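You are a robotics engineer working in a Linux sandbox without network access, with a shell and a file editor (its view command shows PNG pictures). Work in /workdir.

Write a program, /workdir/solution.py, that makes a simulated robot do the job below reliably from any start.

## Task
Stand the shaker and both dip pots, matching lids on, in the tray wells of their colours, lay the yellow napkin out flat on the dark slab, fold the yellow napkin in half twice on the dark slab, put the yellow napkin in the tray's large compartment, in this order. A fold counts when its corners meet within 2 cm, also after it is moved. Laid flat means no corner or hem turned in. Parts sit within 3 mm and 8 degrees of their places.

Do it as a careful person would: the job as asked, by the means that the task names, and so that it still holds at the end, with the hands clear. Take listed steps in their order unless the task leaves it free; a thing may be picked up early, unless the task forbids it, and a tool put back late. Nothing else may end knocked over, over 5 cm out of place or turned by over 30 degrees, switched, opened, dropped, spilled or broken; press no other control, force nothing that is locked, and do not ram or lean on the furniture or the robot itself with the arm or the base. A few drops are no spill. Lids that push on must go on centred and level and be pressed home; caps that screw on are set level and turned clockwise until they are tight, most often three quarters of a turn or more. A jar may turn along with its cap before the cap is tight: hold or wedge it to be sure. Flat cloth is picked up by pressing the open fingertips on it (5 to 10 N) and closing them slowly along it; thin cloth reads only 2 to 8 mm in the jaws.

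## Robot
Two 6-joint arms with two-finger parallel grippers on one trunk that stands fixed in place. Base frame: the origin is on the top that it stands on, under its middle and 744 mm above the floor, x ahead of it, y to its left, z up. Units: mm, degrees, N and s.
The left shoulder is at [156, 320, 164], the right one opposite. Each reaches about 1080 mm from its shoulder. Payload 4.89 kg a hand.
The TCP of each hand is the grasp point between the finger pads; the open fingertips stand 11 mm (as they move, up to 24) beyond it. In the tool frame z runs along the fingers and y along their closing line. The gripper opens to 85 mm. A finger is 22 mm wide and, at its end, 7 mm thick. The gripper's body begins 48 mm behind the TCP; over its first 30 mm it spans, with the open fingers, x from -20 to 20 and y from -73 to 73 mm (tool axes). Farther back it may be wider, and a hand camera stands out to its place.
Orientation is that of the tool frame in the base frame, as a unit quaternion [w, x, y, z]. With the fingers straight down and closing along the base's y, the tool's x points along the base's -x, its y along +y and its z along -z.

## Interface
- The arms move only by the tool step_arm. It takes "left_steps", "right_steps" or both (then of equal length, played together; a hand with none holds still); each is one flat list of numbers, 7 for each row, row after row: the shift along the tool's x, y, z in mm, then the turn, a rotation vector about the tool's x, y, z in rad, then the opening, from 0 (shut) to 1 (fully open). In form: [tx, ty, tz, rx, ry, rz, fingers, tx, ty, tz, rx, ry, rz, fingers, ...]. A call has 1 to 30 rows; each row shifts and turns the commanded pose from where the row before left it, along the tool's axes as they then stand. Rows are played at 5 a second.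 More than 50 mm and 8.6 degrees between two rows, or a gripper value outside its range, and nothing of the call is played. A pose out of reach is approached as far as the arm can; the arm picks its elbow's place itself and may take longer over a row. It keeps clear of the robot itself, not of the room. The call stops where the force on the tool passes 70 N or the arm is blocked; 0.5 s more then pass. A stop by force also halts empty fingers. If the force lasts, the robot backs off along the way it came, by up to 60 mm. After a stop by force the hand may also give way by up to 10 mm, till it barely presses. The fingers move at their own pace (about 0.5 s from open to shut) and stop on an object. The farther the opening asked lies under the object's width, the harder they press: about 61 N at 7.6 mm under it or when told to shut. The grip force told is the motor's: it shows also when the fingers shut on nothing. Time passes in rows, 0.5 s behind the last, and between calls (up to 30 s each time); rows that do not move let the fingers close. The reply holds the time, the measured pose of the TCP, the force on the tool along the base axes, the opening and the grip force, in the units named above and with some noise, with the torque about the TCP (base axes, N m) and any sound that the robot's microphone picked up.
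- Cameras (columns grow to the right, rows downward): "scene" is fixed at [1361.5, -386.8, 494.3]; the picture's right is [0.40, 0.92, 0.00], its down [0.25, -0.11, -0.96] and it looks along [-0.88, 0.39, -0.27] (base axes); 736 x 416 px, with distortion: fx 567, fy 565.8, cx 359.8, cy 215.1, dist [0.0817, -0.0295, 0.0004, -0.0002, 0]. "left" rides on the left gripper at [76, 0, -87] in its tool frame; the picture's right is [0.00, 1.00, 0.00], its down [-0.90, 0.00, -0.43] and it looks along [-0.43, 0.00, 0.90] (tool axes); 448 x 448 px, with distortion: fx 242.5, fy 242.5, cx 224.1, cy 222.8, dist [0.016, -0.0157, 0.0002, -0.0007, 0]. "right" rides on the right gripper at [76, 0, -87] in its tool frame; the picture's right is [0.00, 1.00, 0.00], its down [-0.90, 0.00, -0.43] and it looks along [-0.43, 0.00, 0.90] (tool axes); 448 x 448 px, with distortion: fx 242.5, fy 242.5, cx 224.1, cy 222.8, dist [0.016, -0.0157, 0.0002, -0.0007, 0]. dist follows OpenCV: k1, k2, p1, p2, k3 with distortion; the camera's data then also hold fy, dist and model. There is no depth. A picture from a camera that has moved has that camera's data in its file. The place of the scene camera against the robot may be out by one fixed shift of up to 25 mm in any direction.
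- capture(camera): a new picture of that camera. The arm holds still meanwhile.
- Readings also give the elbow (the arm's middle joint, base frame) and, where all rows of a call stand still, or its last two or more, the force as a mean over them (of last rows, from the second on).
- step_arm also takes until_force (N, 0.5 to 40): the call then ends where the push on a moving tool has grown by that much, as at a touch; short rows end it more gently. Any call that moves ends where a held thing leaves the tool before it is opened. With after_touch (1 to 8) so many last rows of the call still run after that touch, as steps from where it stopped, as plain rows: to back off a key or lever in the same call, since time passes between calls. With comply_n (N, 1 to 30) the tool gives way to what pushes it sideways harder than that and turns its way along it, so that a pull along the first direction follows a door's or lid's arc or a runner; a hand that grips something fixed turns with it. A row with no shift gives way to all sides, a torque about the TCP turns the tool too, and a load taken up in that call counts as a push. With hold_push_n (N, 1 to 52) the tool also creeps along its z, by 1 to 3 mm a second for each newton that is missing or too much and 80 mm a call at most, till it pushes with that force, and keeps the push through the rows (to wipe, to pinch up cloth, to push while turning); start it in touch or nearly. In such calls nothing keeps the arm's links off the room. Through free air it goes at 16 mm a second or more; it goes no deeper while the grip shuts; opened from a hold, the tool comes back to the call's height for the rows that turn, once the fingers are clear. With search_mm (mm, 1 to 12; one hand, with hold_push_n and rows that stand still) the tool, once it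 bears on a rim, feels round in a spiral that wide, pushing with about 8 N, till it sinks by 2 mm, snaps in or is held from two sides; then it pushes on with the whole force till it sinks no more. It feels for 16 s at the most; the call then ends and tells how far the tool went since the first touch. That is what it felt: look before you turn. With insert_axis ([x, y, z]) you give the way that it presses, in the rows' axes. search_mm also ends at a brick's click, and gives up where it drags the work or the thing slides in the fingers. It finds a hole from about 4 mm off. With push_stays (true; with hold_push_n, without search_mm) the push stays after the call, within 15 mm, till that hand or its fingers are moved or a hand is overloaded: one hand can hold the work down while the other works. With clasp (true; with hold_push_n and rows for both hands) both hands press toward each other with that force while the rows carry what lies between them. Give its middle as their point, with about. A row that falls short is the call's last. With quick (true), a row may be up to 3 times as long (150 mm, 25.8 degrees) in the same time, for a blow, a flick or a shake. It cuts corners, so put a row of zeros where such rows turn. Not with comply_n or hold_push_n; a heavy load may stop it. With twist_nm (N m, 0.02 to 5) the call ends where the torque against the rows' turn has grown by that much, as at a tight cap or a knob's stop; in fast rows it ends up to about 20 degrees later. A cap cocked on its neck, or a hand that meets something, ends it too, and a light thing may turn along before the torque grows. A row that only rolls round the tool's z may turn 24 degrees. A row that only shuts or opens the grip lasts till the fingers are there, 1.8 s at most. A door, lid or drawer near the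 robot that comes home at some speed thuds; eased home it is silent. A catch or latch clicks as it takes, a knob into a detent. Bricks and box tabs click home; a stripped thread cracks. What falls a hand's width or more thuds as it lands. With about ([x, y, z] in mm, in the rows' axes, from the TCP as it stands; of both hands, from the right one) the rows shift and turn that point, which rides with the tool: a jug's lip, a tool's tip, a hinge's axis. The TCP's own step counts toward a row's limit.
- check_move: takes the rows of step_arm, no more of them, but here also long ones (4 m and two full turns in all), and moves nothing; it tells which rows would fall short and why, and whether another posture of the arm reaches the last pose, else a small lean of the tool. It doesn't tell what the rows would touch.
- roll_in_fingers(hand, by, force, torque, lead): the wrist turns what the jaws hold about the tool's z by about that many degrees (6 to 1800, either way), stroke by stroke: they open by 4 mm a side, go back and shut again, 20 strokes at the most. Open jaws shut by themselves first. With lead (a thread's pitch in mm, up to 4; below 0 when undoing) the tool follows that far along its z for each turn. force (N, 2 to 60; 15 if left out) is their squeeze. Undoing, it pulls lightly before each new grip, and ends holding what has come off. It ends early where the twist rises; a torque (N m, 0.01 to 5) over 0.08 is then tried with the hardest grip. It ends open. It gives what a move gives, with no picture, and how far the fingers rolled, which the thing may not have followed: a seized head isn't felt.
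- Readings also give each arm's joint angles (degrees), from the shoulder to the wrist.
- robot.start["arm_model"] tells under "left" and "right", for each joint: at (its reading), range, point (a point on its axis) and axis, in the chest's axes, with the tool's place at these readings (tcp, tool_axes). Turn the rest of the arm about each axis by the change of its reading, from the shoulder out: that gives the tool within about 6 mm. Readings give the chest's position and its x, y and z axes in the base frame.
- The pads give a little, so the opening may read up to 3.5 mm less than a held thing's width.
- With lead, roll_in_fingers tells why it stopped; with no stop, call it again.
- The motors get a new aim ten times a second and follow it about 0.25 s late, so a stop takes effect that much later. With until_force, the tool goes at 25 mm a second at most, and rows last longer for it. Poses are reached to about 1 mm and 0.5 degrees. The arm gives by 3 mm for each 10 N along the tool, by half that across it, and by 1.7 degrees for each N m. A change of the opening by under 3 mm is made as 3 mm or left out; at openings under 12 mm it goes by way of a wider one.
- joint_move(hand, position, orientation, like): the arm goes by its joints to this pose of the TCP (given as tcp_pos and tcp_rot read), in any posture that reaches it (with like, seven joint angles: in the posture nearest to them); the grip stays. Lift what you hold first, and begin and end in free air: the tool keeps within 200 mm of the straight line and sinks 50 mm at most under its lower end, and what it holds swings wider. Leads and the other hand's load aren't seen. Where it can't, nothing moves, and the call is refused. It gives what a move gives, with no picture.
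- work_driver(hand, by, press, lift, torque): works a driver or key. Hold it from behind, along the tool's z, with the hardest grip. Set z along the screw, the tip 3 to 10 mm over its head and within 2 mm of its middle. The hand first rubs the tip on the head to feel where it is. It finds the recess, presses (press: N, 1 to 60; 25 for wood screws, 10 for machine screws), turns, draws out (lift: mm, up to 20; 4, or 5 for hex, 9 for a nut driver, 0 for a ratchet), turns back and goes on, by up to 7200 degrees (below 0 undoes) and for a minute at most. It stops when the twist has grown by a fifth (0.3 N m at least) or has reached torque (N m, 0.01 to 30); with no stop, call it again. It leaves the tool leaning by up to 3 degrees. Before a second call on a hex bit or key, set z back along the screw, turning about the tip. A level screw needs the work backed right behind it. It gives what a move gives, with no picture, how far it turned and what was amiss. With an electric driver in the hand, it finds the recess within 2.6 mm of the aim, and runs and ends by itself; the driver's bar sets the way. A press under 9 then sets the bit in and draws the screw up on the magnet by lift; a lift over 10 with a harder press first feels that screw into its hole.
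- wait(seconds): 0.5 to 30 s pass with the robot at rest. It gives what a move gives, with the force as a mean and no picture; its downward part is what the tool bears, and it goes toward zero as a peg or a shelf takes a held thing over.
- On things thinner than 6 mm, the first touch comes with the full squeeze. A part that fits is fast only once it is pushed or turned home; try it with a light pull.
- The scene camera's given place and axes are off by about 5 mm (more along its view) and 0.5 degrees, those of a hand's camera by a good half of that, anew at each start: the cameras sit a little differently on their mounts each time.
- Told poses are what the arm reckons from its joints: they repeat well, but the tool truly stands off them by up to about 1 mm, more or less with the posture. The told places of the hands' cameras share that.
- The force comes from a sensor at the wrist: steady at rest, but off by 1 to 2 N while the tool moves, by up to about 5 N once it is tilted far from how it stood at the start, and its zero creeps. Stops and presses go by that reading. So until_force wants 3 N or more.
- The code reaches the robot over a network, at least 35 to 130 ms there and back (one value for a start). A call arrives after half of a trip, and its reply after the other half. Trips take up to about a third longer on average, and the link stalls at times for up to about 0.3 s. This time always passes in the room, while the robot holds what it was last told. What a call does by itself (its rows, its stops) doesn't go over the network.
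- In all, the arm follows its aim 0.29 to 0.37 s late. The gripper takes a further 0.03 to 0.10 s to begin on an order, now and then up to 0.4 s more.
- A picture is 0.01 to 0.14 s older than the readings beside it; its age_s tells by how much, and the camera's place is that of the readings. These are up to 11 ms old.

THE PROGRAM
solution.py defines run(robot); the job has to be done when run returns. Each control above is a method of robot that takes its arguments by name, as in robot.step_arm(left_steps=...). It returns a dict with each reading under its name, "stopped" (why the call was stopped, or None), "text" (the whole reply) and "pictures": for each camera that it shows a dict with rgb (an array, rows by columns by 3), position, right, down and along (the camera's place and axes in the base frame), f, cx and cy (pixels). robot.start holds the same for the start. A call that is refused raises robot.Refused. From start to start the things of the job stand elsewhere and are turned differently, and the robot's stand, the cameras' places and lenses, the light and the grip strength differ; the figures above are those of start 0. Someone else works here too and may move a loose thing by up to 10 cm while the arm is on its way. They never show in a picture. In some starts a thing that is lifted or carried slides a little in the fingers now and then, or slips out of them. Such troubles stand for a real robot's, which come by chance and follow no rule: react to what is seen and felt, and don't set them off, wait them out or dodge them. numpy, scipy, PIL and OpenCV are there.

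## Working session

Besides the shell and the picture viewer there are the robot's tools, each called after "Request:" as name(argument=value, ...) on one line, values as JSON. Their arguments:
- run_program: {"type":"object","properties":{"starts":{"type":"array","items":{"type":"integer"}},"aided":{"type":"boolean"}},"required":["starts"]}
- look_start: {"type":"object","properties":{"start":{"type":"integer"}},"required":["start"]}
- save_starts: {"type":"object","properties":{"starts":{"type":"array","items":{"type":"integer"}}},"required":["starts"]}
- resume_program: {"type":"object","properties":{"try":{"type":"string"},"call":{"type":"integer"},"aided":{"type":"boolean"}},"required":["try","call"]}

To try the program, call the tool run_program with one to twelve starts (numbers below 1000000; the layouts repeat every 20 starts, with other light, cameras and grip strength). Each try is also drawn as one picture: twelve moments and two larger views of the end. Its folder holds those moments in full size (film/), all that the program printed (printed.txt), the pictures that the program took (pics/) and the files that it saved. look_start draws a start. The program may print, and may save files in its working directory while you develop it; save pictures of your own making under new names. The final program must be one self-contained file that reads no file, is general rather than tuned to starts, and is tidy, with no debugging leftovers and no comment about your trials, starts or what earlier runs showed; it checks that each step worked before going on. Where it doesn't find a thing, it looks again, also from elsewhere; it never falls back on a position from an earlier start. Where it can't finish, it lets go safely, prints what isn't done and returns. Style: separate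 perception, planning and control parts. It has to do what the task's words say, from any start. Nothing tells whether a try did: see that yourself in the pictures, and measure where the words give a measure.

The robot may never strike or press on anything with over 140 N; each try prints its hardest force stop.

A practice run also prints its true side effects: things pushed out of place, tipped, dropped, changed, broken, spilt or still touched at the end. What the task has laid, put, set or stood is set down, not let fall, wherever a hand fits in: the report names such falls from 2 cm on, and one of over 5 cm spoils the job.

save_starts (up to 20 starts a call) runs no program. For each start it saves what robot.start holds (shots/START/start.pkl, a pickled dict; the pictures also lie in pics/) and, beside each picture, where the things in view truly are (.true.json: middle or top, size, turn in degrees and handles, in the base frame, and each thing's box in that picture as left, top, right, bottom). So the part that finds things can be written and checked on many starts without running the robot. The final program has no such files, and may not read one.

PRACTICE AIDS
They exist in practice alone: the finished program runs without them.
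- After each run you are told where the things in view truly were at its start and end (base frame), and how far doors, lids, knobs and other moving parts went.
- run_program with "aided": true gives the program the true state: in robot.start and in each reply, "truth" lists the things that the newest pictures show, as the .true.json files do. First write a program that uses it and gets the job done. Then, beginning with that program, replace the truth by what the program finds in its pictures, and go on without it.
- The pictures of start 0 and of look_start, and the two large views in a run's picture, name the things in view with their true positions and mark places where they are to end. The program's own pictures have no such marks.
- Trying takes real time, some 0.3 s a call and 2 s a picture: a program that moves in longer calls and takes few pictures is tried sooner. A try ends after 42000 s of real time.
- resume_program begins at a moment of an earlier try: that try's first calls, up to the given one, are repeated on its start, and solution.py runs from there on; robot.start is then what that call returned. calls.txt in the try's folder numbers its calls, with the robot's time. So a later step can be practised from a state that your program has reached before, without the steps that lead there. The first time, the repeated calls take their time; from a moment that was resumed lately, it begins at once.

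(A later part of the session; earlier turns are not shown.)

```bash
cd /workdir; cat src/00_head.py src/17_strays.py src/55_eyes.py
```

```text
"""Set a tasting tray: shaker and lidded dip pots into their wells, then the napkin, laid flat and folded twice.

Units are mm, degrees and N; places are in the robot's base frame. The parts of this file:
geometry, perception (pictures -> places), planning (places -> poses and paths),
control (paths -> robot calls) and the job itself.
"""
import functools
import itertools
import re
from collections import namedtuple

import cv2
import numpy as np
from scipy import ndimage, optimize, sparse
from scipy.sparse import csgraph
from scipy.spatial.transform import Rotation

HANDS = ("left", "right")
OTHER = {"left": "right", "right": "left"}
UP = np.array([0.0, 0.0, 1.0])
FULL_OPENING = 85.0


class Trouble(Exception):
    """A step did not work out."""


class NoWay(Trouble):
    """An arm has no clear way to a pose."""


# ======================================================================================
# Geometry
# ======================================================================================

Pose = namedtuple("Pose", "pos rot")
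Capsules = namedtuple("Capsules", "starts ends radii")


def first(findings):
    """The first finding that isn't None, else None."""
    return next((finding for finding in findings if finding is not None), None)


def unit(v):
    v = np.asarray(v, float)
    return v / (np.linalg.norm(v, axis=-1, keepdims=True) + 1e-12)


def dot(a, b):
    return (a * b).sum(-1)


def span(a, b):
    """Level distance between two places."""
    return float(np.hypot(a[0] - b[0], a[1] - b[1]))


def at_height(xy, z):
    return np.array([xy[0], xy[1], z], float)


def heading(degrees):
    return np.array([np.cos(np.radians(degrees)), np.sin(np.radians(degrees))])


def bearing(v):
    return float(np.degrees(np.arctan2(v[1], v[0])))


def left_of(v):
    return np.array([-v[1], v[0]])


def wrap(degrees, period=360.0):
    return (degrees + period / 2) % period - period / 2


def ramp(value, low, high):
    return np.clip((value - low) / (high - low), 0, 1)


def turn(axis, degrees):
    return Rotation.from_rotvec(np.radians(degrees) * unit(axis)).as_matrix()


def angle_between(rot_a, rot_b):
    return float(np.degrees(Rotation.from_matrix(rot_a.T @ rot_b).magnitude()))


def tool_rot(yaw=0.0, tilt=0.0):
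    """Fingers down, closing across the heading `yaw`; `tilt` leans the hand toward that heading."""
    return turn(UP, yaw) @ np.diag([-1.0, 1.0, -1.0]) @ turn([0, 1, 0], tilt)


def leaned(rot, toward, degrees):
    """The orientation `rot` with the back of the hand leaned toward a level direction."""
    return turn([-toward[1], toward[0], 0.0], degrees) @ rot


def between(a, b, t):
    swing = Rotation.from_matrix(a.rot.T @ b.rot).as_rotvec()
    return Pose(a.pos + (b.pos - a.pos) * t, a.rot @ Rotation.from_rotvec(swing * t).as_matrix())


def shifted(pose, by):
    return Pose(pose.pos + np.asarray(by, float), pose.rot)


def stack(poses):
    return Pose(np.array([pose.pos for pose in poses]), np.array([pose.rot for pose in poses]))


def segment_distance(a0, a1, b0, b1):
    """Shortest distance between two line segments; works on arrays of them."""
    da, db, r = a1 - a0, b1 - b0, a0 - b0
    aa, bb, ab = dot(da, da) + 1e-9, dot(db, db) + 1e-9, dot(da, db)
    ar, br = dot(da, r), dot(db, r)
    s = np.clip((ab * br - ar * bb) / (aa * bb - ab * ab + 1e-9), 0, 1)
    t = np.clip((ab * s + br) / bb, 0, 1)
    s = np.clip((ab * t - ar) / aa, 0, 1)
    return np.linalg.norm(r + da * s[..., None] - db * t[..., None], axis=-1)


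def capsules(items):
    """Capsules from a list of (end, end, radius); the ends may be arrays of places."""
    starts, ends, radii = zip(*items)
    return Capsules(np.stack(starts, -2).astype(float), np.stack(ends, -2).astype(float), np.array(radii, float))


def part(shapes, which):
    return Capsules(shapes.starts[..., which, :], shapes.ends[..., which, :], shapes.radii[which])


def joined(*shapes):
    return Capsules(*(np.concatenate(field) for field in zip(*filter(None, shapes))))


def gap(a, b):
    """Smallest gap between two sets of capsules."""
    distances = segment_distance(a.starts[..., :, None, :], a.ends[..., :, None, :],
                                 b.starts[..., None, :, :], b.ends[..., None, :, :])
    return (distances - a.radii[:, None] - b.radii).min((-2, -1))


def tip_reach(opening):
    """How far the fingertips stand beyond the TCP at an opening."""
    return np.interp(opening, [0, 12, 30, 43.3, 55.4, 68.5, 85.3], [23.7, 23.9, 23.3, 22, 19.7, 16.3, 10.5])




# ======================================================================================
# Perception: things that have fallen
# ======================================================================================

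# Profiles, as heights and the radii there: of the whole things, and of the shaker's cap, a pot's mouth and a lid's knob.
BODIES = {
    "shaker": ((0, 2, 11, 33, 57, 58.5), (23, 24.3, 24.3, 17.4, 17.4, 15.5)),
    "pot": ((0, 2, 11, 25, 40, 41), (23, 24.3, 24.3, 27.2, 27.2, 26.2)),
    "lid": ((0, 5, 5.5, 8.5, 14, 26.5), (23, 23, 27.2, 27.2, 7, 7.3)),
}
HEADS = {"shaker": ((49, 57, 58.5), (17.4, 17.4, 15.5)), "pot": ((40, 41), (24, 24)), "lid": ((15, 26.5), (7, 7.3))}


@functools.lru_cache
def outlines(profile, count=30):
    """The places that make a round body's outline, for each degree by which it is seen from its axis toward its x."""
    heights, found = np.linspace(profile[0][0], profile[0][-1], 60), []
    skin = np.vstack([np.interp(height, *profile) * spokes(360) + height * UP for height in heights])
    for angle in range(181):
        x, y, z = ((skin - heights.mean() * UP) @ turn([0, 1, 0], angle)).T
        x, y = x / x.max() / (300 - z), y / y.max() / (300 - z)
        slots = np.round(np.arctan2(y, x) / np.pi * count) % (2 * count)
        found.append(skin[np.ravel(ndimage.maximum_position(np.hypot(x, y), slots, range(0, 2 * count, 2)))])
    return np.array(found)


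def likeness(view, thing, middles, axes, slack):
    """How well a view shows a thing's outlines, to within `slack`, for each of some places of its middle and axes."""
    sights, scores = unit(view.origin - middles), 0.0
    aside, angles = unit(np.cross(axes, sights)), np.degrees(np.arccos(dot(axes, sights))).round().astype(int)
    frames = thing.scale * np.stack([np.cross(aside, axes), aside, axes], 1)
    for profiles, widest, weight in ((BODIES, 180, 0.65), (HEADS, 90, 0.35)):
        rims = (outlines(profiles[thing.kind])[np.minimum(angles, widest)] - SHAPES[thing.kind].height / 2 * UP) @ frames
        along = slack * unit(np.roll(rims, -1, axis=1) - np.roll(rims, 1, axis=1))
        outward = slack * unit(np.cross(along, sights[:, None]))
        seen = np.array([view.colours(middles[:, None] + rims + off) for off in (-outward, outward, -along, along)])
        across, lengthwise = ((tone(seen[1::2]) - tone(seen[::2])) ** 2).sum(-1)
        filled = 1.0 if thing.kind == "shaker" else tint(seen[0], thing.colour)  # its sides mirror what is round it
        scores += weight * np.nan_to_num(filled * across / (across + 2 * lengthwise + 0.03)).mean(1)
    return scores * capped(view, middles, frames) if thing.kind == "shaker" else scores


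def capped(view, middles, frames):
    """How surely a view shows a light cap on a dark grey body, for shakers that have their x turned toward it."""
    marks = np.vstack([radius * spokes(12)[[-1, 0, 1]] + up * UP for up, radius in ((26, 16), (-18, 24), (-4, 20), (10, 18))])
    cap, body = (np.median(seen, axis=1) for seen in np.split(view.colours(middles[:, None] + marks @ frames), [3], axis=1))
    greys = ramp(np.ptp(tone(cap), axis=-1), 0.7, 0.2) * ramp(np.ptp(tone(body), axis=-1), 1.2, 0.2)
    dark = ramp(body.mean(-1) / np.nanpercentile(view.rgb[::4, ::4], 90), 0.8, 0.5)
    return np.nan_to_num(ramp((tone(cap) - tone(body)).mean(-1), 0, 0.4) * greys * dark)


def likely_fallen(views, grid, barred, thing):
    """Where over a grid the middle of a standing or lying thing may be, the likeliest place first."""
    middles, total, weight = grid[::3, ::3][~barred[::3, ::3]] + thing.shape.height / 2 * UP, 0.0, 0.4
    for view in views:
        shown, scores = np.isfinite(view.colours(middles[:, None] + 20 * spokes(4))).all((1, 2)), np.zeros(len(middles))
        if shown.any():
            places = middles[shown]
            scores[shown] = np.max([likeness(view, thing, places, axis + 0 * places, 5) for axis in (UP, *spokes(12))], axis=0)
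        total, weight = total + scores ** 2, weight + shown
    return [place for place, score in peaks(np.sqrt(total / weight), middles, 40, 5) if score > 0.25]


def fit_fallen(views, thing, place):
    """The thing near a place, as close views from several sides show it to stand or lie, and how well they do."""
    random = np.random.default_rng(0)
    middles, axes = random.uniform(place - 18, place + 18, (30000, 3)), unit(random.normal(0.4 * UP, 1, (30000, 3)))
    for slack in (5, 4, 3.5, 3, 2.5, 2, 1.6, 1.3, 1.1, 1):
        scores = np.mean([likeness(view, thing, middles, axes, slack) for view in views], axis=0)
        best = np.resize(np.argsort(-scores)[:int(25 * slack ** 2)], 8000)
        found = thing._replace(foot=middles[best[0]] - thing.shape.height / 2 * axes[best[0]], axis=axes[best[0]])
        middles, axes = random.normal(middles[best], 0.5 * slack), unit(random.normal(axes[best], 0.03 * slack))
    return found.righted() if found.axis[2] > 0.99 else found, scores.max()


class Eyes:
    """Takes the hand cameras to where they are needed, and keeps the site up to date with what they show."""

    CALIBRATION_VIEWS = ((-90, 400, 17), (0, 430, 40), (90, 400, 17), (180, 330, 5))  # yaw, distance, tilt
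    THINGS = (("red", "pot"), ("green", "pot"), ("red", "lid"), ("green", "lid"), ("grey", "shaker"))

    def __init__(self, arms):
        self.arms, self.planner, self.site = arms, arms.planner, arms.planner.site
        self.mounts = {hand: np.zeros(6) for hand in HANDS}
        self.whites = {hand: 1.0 for hand in HANDS}
        self.overviews = []

    def view(self, hand):
        own, other = (arm_shape(side, self.arms.joints(side))[1] for side in (hand, OTHER[hand]))
        return View(self.arms.picture(hand), self.mounts[hand], self.whites[hand], joined(part(own, ARM), other, TRUNK))

    def aim_at(self, target, distance, hands=None, yaws=range(0, 360, 20), tilts=(17, 32, 2), sight=17):
        """Brings a camera to look at a place, from above if it can. Returns its hand, or None."""
        hands = hands or (HANDS if target[1] > 150 else HANDS[::-1])
        for tilt, hand, _ in itertools.product(tilts, hands, range(2)):
            rots = np.array([tool_rot(yaw, tilt) for yaw in yaws])
            pose = self.planner.view_pose(hand, np.asarray(target, float), distance, self.arms.joints(hand), rots, sight)
            if pose is not None:
                try:
                    self.arms.travel({hand: pose}, cone=view_cone(pose, target))
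                    return hand
                except NoWay:
                    continue
        return None

    def look(self, target, distance, **how):
        """A view of a place, in a list that is empty if no camera gets there."""
        hand = self.aim_at(target, distance, **how)
        return [self.view(hand)] if hand else []

    def _assume_wall(self, normal):
        """Till the table's end has been seen, the room is taken to end where the left arm does."""
        links = arm_shape("left", self.arms.joints("left"))[1]
        self.site.wall = normal, (np.maximum(links.starts @ normal, links.ends @ normal) + links.radii).max() + 18

    def _slab_pictures(self, hand, slab):
        """Pictures of the whole slab from all sides, and close ones of its front corners."""
        for yaw, distance, tilt in self.CALIBRATION_VIEWS:
            if self.aim_at(slab.centre, distance, [hand], MIRROR[hand][1] * (yaw + np.arange(-40, 41, 20)), (tilt, 17)):
                yield self.arms.picture(hand)
        for left in (0.65, -0.65):
            if self.aim_at(slab.centre + slab.half * slab.axes() @ [0.8, left, 0], 280, [hand], slab.yaw + np.arange(-40, 41, 20)):
                yield self.arms.picture(hand)

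    def find_bearings(self):
        """Finds the slab, and by its edges the table's height and how the cameras truly sit."""
        self._assume_wall(np.array([0.0, 1.0, 0.0]))
        slab = first(find_slab(view) for side in (-40, 140, -200) for view in self.look((320, side, 0), 520))
        if slab is None:
            raise Trouble("the dark slab isn't to be seen")
        self.site.slab = slab
        self._assume_wall(slab.axes()[:, 1])
        pictures = [(hand, picture) for hand in HANDS[::-1] for picture in self._slab_pictures(hand, slab)]
        self.site.slab, self.mounts = calibrate(pictures, slab)
        self.site.level = self.site.slab.centre[2]
        views = {hand: [View(picture, self.mounts[hand]) for side, picture in pictures if side == hand] for hand in HANDS}
        self.whites = {hand: table_white(views[hand], self.site.slab) if views[hand] else 1.0 for hand in HANDS}
        self.site.brink = find_brink(views["left"] + views["right"], self.site.slab)
        if self.site.brink is None:
            raise Trouble("the table's front edge isn't to be seen")

    def survey(self):
        """Looks over the whole table, each time from other places, and finds its end."""
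        slab, self.overviews = self.site.slab, []
        for ahead, left in ((0, 430), (-200, 130), (20, -130), (-200, -350), (60, -450)):
            target = slab.centre + slab.axes() @ at_height((ahead, left) + self.planner.random.uniform(-30, 30, 2), 0)
            self.overviews += self.look(target, 500)
        self.site.wall = find_wall(self.overviews, slab) or self.site.wall
        self.site.bare = bare_reach(self.overviews, self.site.grid())

    def take_stock(self):
        """Finds the tray and all things anew, and makes sure of each from close by. A fallen thing may hide a well."""
        self.survey()
        site = self.site
        pattern = site.tray or tray_from_wells(site.level * UP, at_height((2 * WELL_PITCH, 0), site.level), 90)
        guess = find_tray(self.overviews, site.grid(), pattern, ["well", "pot", "lid"] if site.tray else ["well"])
        tray = guess and self.see_tray(guess)
        if not (tray or site.astray):
            raise Trouble("the tray isn't to be seen")
        site.tray = tray or site.tray
        tops = {key[0]: in_place(site.tray, key) for key in site.seated}
        full = [colour for colour, top in tops.items() if self.first_seen([top, top])]
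        site.seated = [key for key in site.seated if key[0] in full]
        site.things = {key: in_place(site.tray, key) for key in site.seated}
        for key in sorted(self.THINGS, key=lambda key: key in site.astray):
            found = site.things.get(key) or self.find(key)
            if found:
                site.things[key] = found

    def first_seen(self, guesses):
        return first(measure_thing(view, guess) for guess in guesses for view in self.look(guess.circle(), 270))

    def find(self, key):
        """A thing as it stands or, if it has gone astray, as it lies; None if it isn't to be seen."""
        site, grid = self.site, self.site.grid()
        guesses = likely_things(self.overviews, grid, site.free_room(grid) < 20, *key, site.tray.scale)
        standing = self.first_seen([guess.stood_on(site.ground(guess.foot)) for guess in guesses] + [in_place(site.tray, key)])
        found = self.find_fallen(key, standing) or standing if key in site.astray else standing
        if standing and np.linalg.norm(found.foot - standing.foot) < 5:
            site.astray.discard(key)
            return standing
        site.astray.add(key)
        return found

    def find_fallen(self, key, guess):
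        """A thing in whatever way it lies, sought first where it is guessed to stand; None if it isn't to be seen."""
        site, grid, pattern = self.site, self.site.grid(), in_place(self.site.tray, key)
        places = likely_fallen(self.overviews, grid, site.free_room(grid, wells=False) < 0, pattern)
        best, least = None, 0.42
        for place in [guess.middle(), *places] if guess else places:
            views = [view for yaw in (0, 120, 240)
                     for view in self.look(place, 270, yaws=yaw + np.arange(-40, 41, 20), tilts=(-12, 47))]
            if len(views) > 1:
                thing, score = fit_fallen(views, pattern, place)
                room_before, room_now = site.free_room(np.array([place, thing.middle()]), wells=False)
                if score > least and room_now > min(room_before, 0) - 12:
                    best, least = thing, score
            if least > 0.6:
                break
        return best

    def see_tray(self, guess):
        return first(measure_tray(view, guess) for view in self.look(guess.wells["grey"].foot, 290))

    def check_tray(self):
        """Finds the tray anew unless it is seen to stand where it did."""
        known, seen = self.site.tray, self.see_tray(self.site.tray)
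        if seen is None or max(span(well.foot, known.wells[colour].foot) for colour, well in seen.wells.items()) > 6:
            self.take_stock()

    def see_napkin(self, place, reach):
        """The napkin from above, which is thought to lie within a reach of a place; else it is sought farther."""
        site, views = self.site, []
        squarely = site.slab.yaw + np.add.outer((0, 90, 180, 270), (-15, 0, 15)).ravel()
        for distance, off in ((max(2.35 * reach, 280), 0), (520, 0), (520, 130), (520, 130), (520, 200)):
            target = site.ground(place[:2] + off * heading(self.planner.random.uniform(0, 360)))
            views += (self.look(target, distance, yaws=squarely, tilts=(8, 20), sight=8)
                      or self.look(target, distance, tilts=(8, 20, 32), sight=8))
            grid = level_grid(place, 600, 1.0, site.ground(place)[2] + 3)
            napkin = views and find_napkin(views, grid, site.on_tray(grid))
            if napkin:
                return napkin
        raise Trouble("the napkin isn't to be seen")
```

```bash
cd /workdir; cat src/40_plan.py src/50_control.py; cat dev/harness.py dev/mock.py
```

```text
TRAVEL_HEIGHT = 125.0
CARRY_HEIGHT = 46.0  # just clear of the pots, so that a thing that slips out doesn't fall far
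GRIP_TILTS = (0, 15, 30, 45, 55)
RIGHTING_TILTS = (-55, -45, -30, -15, 0, 30, 55)
GRIP_YAWS = range(0, 360, 10)
GRIP_MARGIN = 24.0

Transfer = namedtuple("Transfer", "hand way")


def grip_line(thing, rot, level):
    """The poses by which a hand comes down on a thing: to look at it, over it, just clear of it and holding it.

    `rot` is the hand's orientation once it holds the thing upright.
    """
    shape, lean = thing.shape, turn(np.cross(UP, thing.axis), np.degrees(np.arccos(thing.axis[2])))
    pad = thing.foot + (shape.tips + 11 * abs(rot[2, 0]) - 10 * rot[2, 2]) * thing.axis
    rot = lean @ rot
    along = rot[:, 2]
    hold = pad - (tip_reach(shape.width) - 10) * along
    near = hold + 26 * UP
    sight = rot @ unit([np.clip(rot[2, 0] / along[2], -0.22, 0), 0, 1])
    lens_on_foot = thing.foot - rot @ CAMERA_MOUNT
    look = lens_on_foot - sight * max(255 + shape.tips, (lens_on_foot[2] - level - TRAVEL_HEIGHT - 35) / sight[2])
    return [Pose(place, rot) for place in (look, near + 55 * unit(UP - along), near, hold)]


def view_cone(pose, target):
    """The space through which a hand's camera sees a place and its surroundings."""
    lens = pose.pos + pose.rot @ CAMERA_MOUNT
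    centres = [lens + share * (target - lens) for share in (0.3, 0.55, 0.8)]
    return capsules([(centre, centre, 0.42 * np.linalg.norm(centre - lens)) for centre in centres])


def cheapest_way(tolls, lengths, start, goal):
    """The cells of the cheapest way through a grid of tolls, whose last axis closes on itself; None if there is none.

    Cells are given by their flat indices; `lengths` tells how long the steps between cells are.
    """
    cells, tolls = np.arange(tolls.size).reshape(tolls.shape), tolls.ravel()
    ends = np.array([np.roll(cells, step, (0, 1, 2)).ravel() for step in itertools.product((-1, 0, 1), repeat=3) if step > (0, 0, 0)])
    starts, ends = (side[np.isfinite(tolls + tolls[ends])] for side in np.broadcast_arrays(cells.ravel(), ends))
    graph = sparse.csr_matrix((lengths(starts, ends) * (tolls[starts] + tolls[ends]), (starts, ends)), (tolls.size,) * 2)
    costs, onward = csgraph.dijkstra(graph, directed=False, indices=goal, return_predecessors=True)
    way = [start]
    while onward[way[-1]] >= 0:
        way.append(onward[way[-1]])
    return way if np.isfinite(costs[start]) else None


class Planner:
    """Chooses postures and paths that keep clear of the robot, the table, the wall and the things."""

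    def __init__(self, site):
        self.site = site
        self.random = np.random.default_rng(0)
        self.unreached = []

    def room(self, hand, joints, opening=FULL_OPENING, other=None, travelling=False, things=None):
        """Room (mm) of postures to everything known, and to the other arm if its joint angles are given."""
        links = arm_shape(hand, np.nan_to_num(joints), opening)[1]
        moving = part(links, MOVING)
        ends = np.array(moving[:2])
        lows = (ends[..., 2] - self.site.level if travelling else self.site.over_table(ends)).min(0) - moving.radii
        rooms = [own_room(joints, links), self.site.over_background(np.linspace(*ends[..., 0, :], 12)).min(0) - 0.8 * moving.radii[0],
                 (self.site.over_background(ends).min(0) - 0.8 * moving.radii).min(-1),
                 lows[..., 1:].min(-1) - TRAVEL_HEIGHT if travelling else 4 * (lows[..., :-2].min(-1) - 12)]
        if self.site.wall is not None:
            normal, distance = self.site.wall
            rooms.append(distance - 15 - ((ends @ normal).max(0) + moving.radii).max(-1))
        if other is not None:
            rooms.append(mutual_room(links, arm_shape(OTHER[hand], np.nan_to_num(other), opening)[1]))
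        if things is not None:
            rooms.append(2 * gap(moving, things))
        rooms += [np.where(self.effort(joints, posture) < 14, -1, np.inf) for side, posture in self.unreached if side == hand]
        return np.nan_to_num(np.min(np.broadcast_arrays(*rooms), axis=0), nan=-999.0)

    @staticmethod
    def effort(start, goal):
        return np.linalg.norm((goal - start) * [1, 1, 1, 0.6, 0.6, 0.4], axis=-1)

    def route(self, hand, start, goal, other):
        """Postures that lead from start to goal, straight or by way of others; None if there is no way."""
        least = min(self.room(hand, np.array([start, goal]), other=other, travelling=True).min() - 2, 5)

        def clear(a, b):
            steps = np.linspace(a, b, int(abs(b - a).max() / 2.5) + 2)
            return self.room(hand, steps, other=other, travelling=True).min() >= least

        if clear(start, goal):
            return [start, goal]
        spread = self.random.uniform(0.3, 1.5, (600, 1)) * [25, 20, 30, 20, 10, 50]
        ways = start + self.random.uniform(0, 1, (600, 6)) * (goal - start) + self.random.normal(0, spread)
        places = arm_shape(hand, ways)[0].pos
        ways = ways[(self.room(hand, ways, other=other, travelling=True) > 10)
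                    & (places[:, 0] > 0) & (abs(places[:, 1]) < 780) & (places[:, 2] < 650)]
        ways = ways[np.argsort(self.effort(start, ways) + self.effort(ways, goal))][:120]
        firsts, lasts = [], []
        for way in ways:
            first, last = clear(start, way), clear(way, goal)
            if first and last:
                return [start, way, goal]
            firsts += [way] * int(first)
            lasts += [way] * int(last)
        return next(([start, a, b, goal] for a, b in itertools.product(firsts[:15], lasts[:15]) if clear(a, b)), None)

    def rests(self, hand, roll=0.0):
        """Raised postures in which an arm can wait."""
        rests = np.array([[swing, lift, bend, lift + bend, 90, roll] for swing in range(-90, 21, 15)
                          for lift, bend in ((-15, 100), (0, 80), (15, 50))], float)
        return rests[self.room(hand, rests, travelling=True) > 5]

    def room_from_resting(self, hand, work):
        """The room that the other arm can leave to each row of postures by waiting in the right place."""
        links = arm_shape(hand, np.nan_to_num(work))[1]
        return np.max([mutual_room(links, arm_shape(OTHER[hand], rest)[1]).min(-1) for rest in self.rests(OTHER[hand])], axis=0)

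    def best_rest(self, hand, joints, work, cone):
        """Where an arm waits while the other takes the postures `work`, and perhaps looks through a cone."""
        rests = np.vstack([joints, self.rests(hand, joints[5])])
        rooms = mutual_room(arm_shape(OTHER[hand], work)[1], arm_shape(hand, rests[:, None])[1])
        worth = np.minimum(rooms, 60).mean(-1) + 4 * np.minimum(rooms.min(-1), 30)
        if cone is not None:
            worth += 0.5 * np.minimum(gap(part(arm_shape(hand, rests)[1], OUTER), cone), 20)
        return rests[np.argmax(worth - 0.1 * self.effort(joints, rests))]

    def view_pose(self, hand, target, distance, joints, rots, sight):
        """The handiest pose from which a hand's camera sees a place, with no part of its arm or the trunk between.

        `sight` is the angle between the fingers and the line of sight.
        """
        lenses = target - distance * rots @ turn([0, 1, 0], -sight) @ UP
        poses = Pose(lenses - rots @ CAMERA_MOUNT, rots)
        postures = arm_joints(hand, poses)
        ray = capsules([(lenses, target + 0 * lenses, 25)])
        arm = part(arm_shape(hand, np.nan_to_num(postures))[1], ARM)
        rooms = np.min([self.room(hand, postures), self.room(hand, postures, travelling=True),
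                        self.room_from_resting(hand, postures[:, None]), gap(ray, arm), gap(ray, TRUNK)], axis=0)
        if rooms.max() < 3:
            return None
        worth = np.minimum(rooms, 25) - 0.15 * self.effort(joints, np.nan_to_num(postures))
        best = np.argmax(np.where(rooms < 3, -np.inf, worth))
        return Pose(poses.pos[best], rots[best])

    def best_grip(self, hand, thing, tilt, joints):
        """The best way to hold a thing where it stands with a given tilt: its worth, the number of its yaw, its posture."""
        lines = stack([stack(grip_line(thing, tool_rot(yaw, tilt), self.site.level)) for yaw in GRIP_YAWS])
        postures = arm_joints(hand, lines)
        rooms = self.room(hand, postures, thing.shape.width + GRIP_MARGIN, things=self.site.obstacles(thing)).min(-1)
        rooms[(abs(lines.rot[:, 0, 2, 1]) > 0.1) | (lines.rot[:, 0, 2, 2] > -0.45)] = 0  # the fingers close level, and from above
        usable = rooms > 1
        if usable.any():
            rooms[usable] = np.minimum(rooms[usable], self.room_from_resting(hand, postures[usable]))
        worth = np.where(rooms > 1, np.minimum(rooms, 24) - 0.3 * tilt - 0.03 * self.effort(joints, postures[:, 0]), -np.inf)
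        best = worth.argmax()
        return worth[best], best, np.nan_to_num(postures[best, 0])

    def transfer(self, thing, foot, joints):
        """The best transfer of a thing to a place by one of the hands in `joints`; None if there is none."""
        options = []
        for tilt, hand in itertools.product(GRIP_TILTS if thing.axis[2] > 0.9 else RIGHTING_TILTS, joints):
            taking, take_yaw, posture = self.best_grip(hand, thing, tilt, joints[hand])
            putting, put_yaw, _ = self.best_grip(hand, thing.stood_on(foot), tilt, posture)
            options.append((taking + putting, hand, tilt, take_yaw, put_yaw))
        return first(self.low_way(thing.righted(), foot, *option) for worth, *option in sorted(options, reverse=True) if np.isfinite(worth))

    def low_way(self, thing, foot, hand, tilt, take_yaw, put_yaw):
        """The transfer that keeps a thing upright, low, clear of the others and, where it can, over the bare table."""
        site, steps, spare = self.site, int(span(thing.foot, foot) / 42) + 1, 9
        along = at_height(foot - thing.foot, 0) / steps
        ahead, aside = np.mgrid[-spare:steps + spare + 1, -spare:spare + 1][..., None]
        feet = thing.foot + ahead * along + aside * np.cross(UP, along)
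        ramps = [end[2] + 26 - 0.4 * np.maximum(np.linalg.norm((feet - end)[..., :2], axis=-1) - 85, 0) for end in (thing.foot, foot)]
        feet[..., 2] = np.maximum(np.maximum(*ramps), site.level + CARRY_HEIGHT * thing.scale)
        holds = stack([grip_line(thing, tool_rot(yaw, tilt), site.level)[-1] for yaw in GRIP_YAWS])
        places, others = feet[..., None, :] + holds.pos - thing.foot, site.obstacles(thing, thing.stood_on(foot))
        postures = arm_joints(hand, Pose(places, holds.rot))
        rooms = np.minimum(self.room(hand, postures), 2 * gap(capsules([(feet, feet + 30 * UP, thing.shape.girth)]), joined(FEET, others))[..., None])
        usable = rooms > 0
        rooms[usable] = np.minimum(rooms[usable], self.room(hand, postures[usable], thing.shape.width, self.rests(OTHER[hand])[0], things=others))
        ends = np.ravel_multi_index(((spare, spare + steps), (spare, spare), (take_yaw, put_yaw)), rooms.shape)
        rooms.flat[ends] = 5
        tolls = np.where(rooms > 1, 1 + 5 * ramp(rooms, 40, 0) ** 2 + site.hazard(feet)[..., None], np.inf)
        places, postures = places.reshape(-1, 3), postures.reshape(-1, 6)

        def lengths(a, b):
            effort = self.effort(postures[a], postures[b])
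            return np.where(effort < 35, np.hypot(np.linalg.norm(places[a] - places[b], axis=-1), 3 * effort), np.inf)

        way = cheapest_way(tolls, lengths, *ends)
        return way and Transfer(hand, [Pose(places[cell], holds.rot[cell % len(GRIP_YAWS)]) for cell in way])


# ======================================================================================
# Control
# ======================================================================================

def pose_of(stop):
    """A hand's part of a station is a pose, or a pose with an opening."""
    return stop if isinstance(stop, Pose) else stop[0]


class Arms:
    """Turns poses in the base frame into the robot's relative steps, and keeps its latest readings."""

    MAX_ROWS = 30
    GIVE = 0.22  # mm by which a hand on cloth yields to each newton
    FELL_SHORT = "fell short"

    def __init__(self, robot, planner):
        self.robot = robot
        self.planner = planner
        self.readings = robot.start
        self.aim = {hand: self.pose(hand) for hand in HANDS}
        self.opening = {hand: 0.0 if self.readings[hand + "_grip_force"] > 5 else min(self.width(hand), FULL_OPENING)
                        for hand in HANDS}

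    def pose(self, hand):
        w, x, y, z = self.readings[hand + "_tcp_rot"]
        return Pose(np.array(self.readings[hand + "_tcp_pos"], float), Rotation.from_quat([x, y, z, w]).as_matrix())

    def width(self, hand):
        return float(self.readings[hand + "_width"])

    def squeeze(self, hand):
        return float(self.readings[hand + "_grip_force"])

    def force(self, hand):
        return np.array(self.readings[hand + "_ft_force"], float)

    def joints(self, hand):
        reckoned = arm_joints(hand, self.aim[hand])
        return np.delete(self.readings[hand + "_joint angles"], 2) if np.isnan(reckoned).any() else reckoned

    def wait(self, seconds=0.5):
        self.readings = self.robot.wait(seconds=seconds)

    def picture(self, camera):
        return self.robot.capture(camera=camera)["pictures"][camera]

    def _rows(self, hand, path):
        rows, last = [], self.aim[hand]
        for pose, opening in path:
            rows += [*(last.rot.T @ (pose.pos - last.pos)), *Rotation.from_matrix(last.rot.T @ pose.rot).as_rotvec(),
                     np.clip(opening / FULL_OPENING, 0, 1)]
            last = pose
        return [float(value) for value in rows]

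    def _rebase(self, hands, trust):
        for hand in hands:
            self.aim[hand] = between(self.aim[hand], self.pose(hand), trust)

    def _astray(self, hand):
        pose, aim = self.pose(hand), self.aim[hand]
        slack = 0.5 * np.linalg.norm(self.force(hand))
        return np.linalg.norm(pose.pos - aim.pos) > 7 + slack or angle_between(pose.rot, aim.rot) > 3 + slack / 2

    def play(self, paths, **options):
        """Plays one (pose, opening) a row for each hand. Returns why it stopped early, or None."""
        for start in range(0, len(next(iter(paths.values()))), self.MAX_ROWS):
            parts = {hand: path[start:start + self.MAX_ROWS] for hand, path in paths.items()}
            steps = {hand + "_steps": self._rows(hand, part) for hand, part in parts.items()}
            try:
                self.readings = self.robot.step_arm(**steps, **options)
            except self.robot.Refused as refusal:
                return "was refused: %s" % refusal
            stopped = self.readings["stopped"]
            for hand, part in parts.items():
                self.aim[hand], self.opening[hand] = part[-1]
            if not stopped and not options and any(map(self._astray, parts)):
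                self.wait()
                stopped = self.FELL_SHORT if any(map(self._astray, parts)) else None
            if stopped or options:
                self._rebase(parts, 1.0)
            if stopped:
                return stopped
        return None

    def glide(self, *stations, step=45.0, gradual=False, **options):
        """Straight moves through stations, each {hand: pose} or {hand: (pose, opening)}, at `step` mm a row.

        The fingers take a new opening at once, or `gradual`ly along the way.
        """
        now = {hand: (self.aim[hand], self.opening[hand]) for station in stations for hand in station}
        paths = {hand: [] for hand in now}
        for station in stations:
            goal = {**now, **{hand: (to, now[hand][1]) if isinstance(to, Pose) else to for hand, to in station.items()}}
            rows = int(np.ceil(max(max(np.linalg.norm(goal[hand][0].pos - now[hand][0].pos) / step,
                                       angle_between(goal[hand][0].rot, now[hand][0].rot) / 8.0, 1) for hand in now)))
            for hand in now:
                (start, was), (end, opening) = now[hand], goal[hand]
                paths[hand] += [(between(start, end, share), opening + gradual * (1 - share) * (was - opening))
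                                for share in np.linspace(0, 1, rows + 1)[1:]]
            now = goal
        return self.play(paths, **options)

    def move(self, *stations, **how):
        """A glide through free air, where a stop is trouble."""
        stopped = self.glide(*stations, **how)
        if stopped:
            raise (NoWay if stopped == self.FELL_SHORT else Trouble)("a move " + stopped)
        self._rebase(stations[-1], 0.5)

    def grip(self, openings):
        return self.play({hand: [(self.aim[hand], opening)] * 2 for hand, opening in openings.items()})

    def touch(self, hand, depth, force=3.0, step=3.0):
        """Goes straight down till the tool meets something. Returns whether it did."""
        return bool(self.glide({hand: shifted(self.aim[hand], -depth * UP)}, step=step, until_force=force))

    def press(self, hands, force):
        """Lowers hands from just over the table till each bears on it with this force, or a little more."""
        self.wait()
        free = {hand: self.force(hand)[2] for hand in hands}
        for _ in range(14):
            missing = {hand: force - self.force(hand)[2] + free[hand] for hand in hands}
            downs = {hand: 0 if -4 < lack < 1 else 1.5 if lack > force - 0.5 else self.GIVE * lack for hand, lack in missing.items()}
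            if not any(downs.values()):
                return
            self.play({hand: [(shifted(self.aim[hand], -down * UP), self.opening[hand])] * 3 for hand, down in downs.items()})

    def rise(self, *hands):
        """Lifts hands straight up to the height for travel."""
        top = self.planner.site.level + TRAVEL_HEIGHT + 30
        low = {hand: shifted(self.aim[hand], (top - self.aim[hand].pos[2]) * UP)
               for hand in hands if self.aim[hand].pos[2] < top - 20}
        if low:
            self.glide(low)

    def let_go(self):
        """Sets down whatever the hands still hold, opens them and lifts them clear."""
        for hand in HANDS:
            if self.width(hand) > max(self.opening[hand] + 3, 8):
                self.touch(hand, self.aim[hand].pos[2] - self.planner.site.level - 20, force=5, step=5)
        pinching = {hand: shifted(aim, (self.planner.site.level + 40 - aim.pos[2]) * UP)
                    for hand, aim in self.aim.items() if self.width(hand) < 8}
        if pinching:
            self.glide(pinching, step=5, until_force=5)
        self.grip({hand: min(self.width(hand) + 20, FULL_OPENING) for hand in HANDS})
        self.rise(*HANDS)
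        self.grip({hand: FULL_OPENING for hand in HANDS})

    def back_along(self, hand, path, step):
        """Takes a hand that has stopped on a path back to its first pose."""
        aim = self.aim[hand]
        passed = np.argmin([np.linalg.norm(pose.pos - aim.pos) + angle_between(pose.rot, aim.rot) for pose in path])
        self.glide(*[{hand: pose} for pose in path[:max(passed, 1)][::-1]], step=step)

    def _swing(self, hand, goal):
        """Takes an arm to a posture by a clear way, and back if it falls short. Returns whether it got there."""
        if abs(goal - self.joints(hand)).max() < 0.05:
            return True
        route = self.planner.route(hand, self.joints(hand), goal, self.joints(OTHER[hand]))
        if route is None:
            return False
        fine = np.vstack([np.linspace(a, b, int(abs(b - a).max() * 3) + 2) for a, b in zip(route, route[1:])])
        poses, path = [Pose(*pose) for pose in zip(*arm_shape(hand, fine)[0])], [self.aim[hand]]
        for pose, following in zip(poses, poses[1:]):
            if np.linalg.norm(following.pos - path[-1].pos) > 47 or angle_between(following.rot, path[-1].rot) > 7.9:
                path.append(pose)
        try:
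            self.move(*[{hand: pose} for pose in path[1:] + poses[-1:] * 3], step=49)
        except NoWay:
            self.planner.unreached.append((hand, self.joints(hand)))
            self.back_along(hand, path, 45)
            return False
        return True

    def make_way(self, hand, poses, cone):
        """Moves the other arm out of the way of poses that this hand is to take, and out of its camera's cone."""
        other = OTHER[hand]
        work = arm_joints(hand, stack(poses))
        work = np.vstack([np.linspace(self.joints(hand), work[0], 6), work])
        self.rise(*HANDS)
        self._swing(other, self.planner.best_rest(other, self.joints(other), work, cone))

    def travel(self, station, then=(), cone=None):
        """Takes the hands of a station to their raised poses, and makes sure that they can go on through others."""
        leader = next(iter(station))
        paths = {hand: [(to[hand], 0) if isinstance(to[hand], Pose) else to[hand] for to in then] for hand in station}
        self.make_way(leader, [station[leader], *(pose for pose, _ in paths[leader])], cone)
        for hand, pose in station.items():
            if not self._swing(hand, arm_joints(hand, pose)):
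                self._give_up(hand, pose)
        if then:
            steps = {hand + "_steps": self._rows(hand, path) for hand, path in paths.items()}
            short = re.search(r"(left|right) hand would fall short: rows? (\d+)", self.robot.check_move(**steps)["text"])
            if short:
                self._give_up(short[1], paths[short[1]][int(short[2]) - 1][0])

    def _give_up(self, hand, pose):
        self.planner.unreached.append((hand, arm_joints(hand, pose)))
        raise NoWay("no clear way for the %s arm" % hand)

# ---------------- dev harness ----------------
import os, pickle, time, traceback, builtins
def print(*a):
    with open('log.txt','a') as f: f.write(' '.join(str(x) for x in a)+'\n')
def startno(): return int(os.getcwd().split('start')[-1].split('_')[0]) if 'start' in os.getcwd() else 0
def runno(): return int(os.path.basename(os.getcwd()).split('_')[0])
def things(r):
    t=r.get('truth') or []
    return {x['name']:x for x in (t if isinstance(t,list) else t['things'])}
class Proxy:
    def __init__(s,r):
        s._r=r; s.start=r.start; s.Refused=r.Refused; s.n=0; s.truth=things(r.start); s.npic=0; s.last=r.start
    def __getattr__(s,name):
        f=getattr(s._r,name)
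        def call(**kw):
            r=f(**kw); s.n+=1
            if name=='check_move':
                if 'every row' not in r['text']: print('   check',r['text'][:200])
                return r
            s.truth.update(things(r)); s.fresh=things(r)
            if name=='capture':
                s.npic+=1
                pickle.dump({'pic':r['pictures'][kw['camera']],'truth':things(r),'cam':kw['camera'],'read':{k:v for k,v in s.last.items() if k not in('pictures','truth','text')}},open('cap%03d.pk'%s.npic,'wb'))
                print('  #%d cap%03d %s'%(s.n,s.npic,kw['camera']))
            else:
                s.last=r
                hs=[h for h in HANDS if h+'_steps' in kw] or HANDS
                print('  #%d t%.1f'%(s.n,r['time']),name[:4],*['%s %s F%s w%.1f g%.0f'%(h[0].upper(),r[h+'_tcp_pos'],r[h+'_ft_force'],r[h+'_width'],r[h+'_grip_force']) for h in hs],(r['stopped'] or '')[:110], r.get('sound') or '')
            return r
        return call
def save(n,im): cv2.imwrite(n+'.png',im[...,::-1])
def run(robot):
    t0=time.time()
    try: main(Proxy(robot))
    except Exception:
        print(traceback.format_exc()); builtins.print('EXC',traceback.format_exc()[-300:])
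    print('real',round(time.time()-t0))
def report_rigid(robot):
    T=robot.truth
    if 'bamboo tasting tray' not in T: return
    tr=T['bamboo tasting tray']; sc=tr['size'][1]/322; A=turn(UP,tr['yaw']); z=tr['foot_top_z'][0]
    print('RIGID',*['%.1f/z%d/t%d'%(span(T[n]['centre'],T[n[:-4]]['centre'] if 'lid' in n else tr['centre']+A@[k*74.5,114.4,0]*sc),T[n]['foot_top_z'][0]-z,T[n]['tilt']) for n,k in(('pepper shaker',0),('salsa pot',-1),('guacamole pot',1),('salsa pot lid',-1),('guacamole pot lid',1)) if n in T])
def start_eyes(robot):
    eyes=Eyes(Arms(robot,Planner(Site()))); eyes.find_bearings(); pickle.dump((tuple(eyes.site.slab),eyes.mounts,eyes.whites),open('eyes.pk','wb')); return eyes
def nap_truth(robot):
    t=robot.truth['yellow napkin']; C=np.array(t['own_corners']); D=sorted(int(np.linalg.norm(C[i]-C[j])) for i in range(4) for j in range(i))
    return t,C,D
def note(robot,tag,nap):
    t,C,D=nap_truth(robot); Q=nap.corners(); print('tag',robot.npic,tag)
    print('>',tag,'open',t['lies_open'],'top',round(t['top_z']-C[:,2].min()),'D',[d for d in D if d<100] or D[:4],'vis',[int(span(a,b)) for a,b in zip(Q,np.roll(Q,1,0))],[int(-nap.depth(q)) for q in Q],round(nap.area**.5))
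    return t,C,D
"""kinematic mock: python3 dev/mock.py START [resume_cap.pk] -> runs solution.py in /tmp/mock/000_startS, pictures faked from a flat ortho texture"""
import sys,os,pickle,json,numpy as np,runpy,cv2,glob
from scipy.spatial.transform import Rotation as Rot
S=int(sys.argv[1]); st=pickle.load(open(f'/workdir/shots/{S%20}/start.pkl','rb')); T={}
for c in('scene','left','right'): T.update({t['name']:t for t in json.load(open(f'/workdir/shots/{S%20}/pics/000_{c}.true.json'))['things']})
tex=st['pictures']['scene']
if len(sys.argv)>2:
    d=pickle.load(open(sys.argv[2],'rb')); st.update(d['read']); T.update(d['truth']); tex=d['pic']
st['truth']=list(T.values()); z0=T['salsa pot']['foot_top_z'][0] if 'salsa pot' in T else -5
sl=T.get('dark slab',{'top':[316,68,z0],'yaw':-94,'name':'dark slab'}); T['dark slab']=sl; st['truth']=list(T.values()); WN=-np.array([np.cos(np.radians(sl['yaw'])),np.sin(np.radians(sl['yaw'])),0]); WD=WN@sl['top']+635
G=runpy.run_path('/workdir/solution.py')
class R:
    class Refused(Exception): pass
    def __init__(s):
        s.start=st; s.t=0; s.P={h:(np.array(st[h+'_tcp_pos']),Rot.from_quat(np.roll(st[h+'_tcp_rot'],-1)).as_matrix()) for h in('left','right')}; s.w={h:st[h+'_width'] for h in s.P}; s.minroom=999
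    def rep(s,stopped=None):
        r={'time':s.t,'stopped':stopped,'text':'every row is in reach','truth':st['truth']}
        for h,(p,M) in s.P.items():
            q=G['arm_joints'](h,G['Pose'](p,M))
            r.update({h+'_tcp_pos':p.round(1).tolist(),h+'_tcp_rot':np.roll(Rot.from_matrix(M).as_quat(),1).tolist(),h+'_ft_force':[0,0,0],h+'_width':max(s.w[h],1.8),h+'_grip_force':0 if s.w[h]>5 else 30,h+'_joint angles':np.insert(q,2,0).tolist()})
        return r
    def step_arm(s,left_steps=None,right_steps=None,**kw):
        A={h:np.reshape(v,(-1,7)) for h,v in(('left',left_steps),('right',right_steps)) if v is not None}; n=len(list(A.values())[0]); assert 1<=n<=30 and all(len(v)==n for v in A.values())
        for i in range(n):
            for h,v in A.items():
                r=v[i]; assert np.linalg.norm(r[:3])<=50 and np.degrees(np.linalg.norm(r[3:6]))<=8.6 and 0<=r[6]<=1,r
                p,M=s.P[h]; s.P[h]=(p+M@r[:3],M@Rot.from_rotvec(r[3:6]).as_matrix()); s.w[h]=r[6]*85
            q={h:G['arm_joints'](h,G['Pose'](*s.P[h])) for h in s.P}
            for h in A:
                o=G['OTHER'][h]; L=G['arm_shape'](h,q[h],s.w[h])[1]; room=np.nan_to_num(min(G['own_room'](q[h],L),G['mutual_room'](L,G['arm_shape'](o,q[o],s.w[o])[1]),WD-(np.maximum(L.starts@WN,L.ends@WN)+L.radii)[2:].max()),nan=-999)
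                if room<min(0,s.minroom-5): s.minroom=room; print('ROOM',round(float(room)),h,round(s.t,1),s.P[h][0].round(),q[h].round())
            s.t+=.2
            if 'until_force' in kw and min(s.P[h][0][2] for h in A)<z0+24: return s.rep('force changed')
        s.t+=.6; s.minroom=999; return s.rep()
    def wait(s,seconds): s.t+=seconds; return s.rep()
    def check_move(s,**kw): return s.rep()
    def capture(s,camera):
        pic=dict(st['pictures'][camera])
        if camera!='scene':
            p,M=s.P[camera]; pic.update(position=p+M@[76,0,-87],right=M[:,1],down=M@[-.9026,0,-.4305],along=M@[-.4305,0,.9026])
            v,u=np.mgrid[:448,:448]; d=pic['along']+((u-pic['cx'])/pic['f'])[...,None]*pic['right']+((v-pic['cy'])/pic['f'])[...,None]*pic['down']
            X=pic['position']+d*((z0-pic['position'][2])/np.minimum(d[...,2],-1e-3))[...,None]-tex['position']; z=X@tex['along']
            pic['rgb']=cv2.remap(np.asarray(tex['rgb']),(X@tex['right']/z*tex['f']+tex['cx']).astype('f'),(X@tex['down']/z*tex['f']+tex['cy']).astype('f'),1)
        return dict(s.rep(),pictures={camera:pic})
d=f'/tmp/mock/000_start{S}'; os.makedirs(d,exist_ok=True); os.chdir(d)
for f in glob.glob('*'): os.remove(f)
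r=R(); G['run'](r); print('mock done',S,round(r.t))
```

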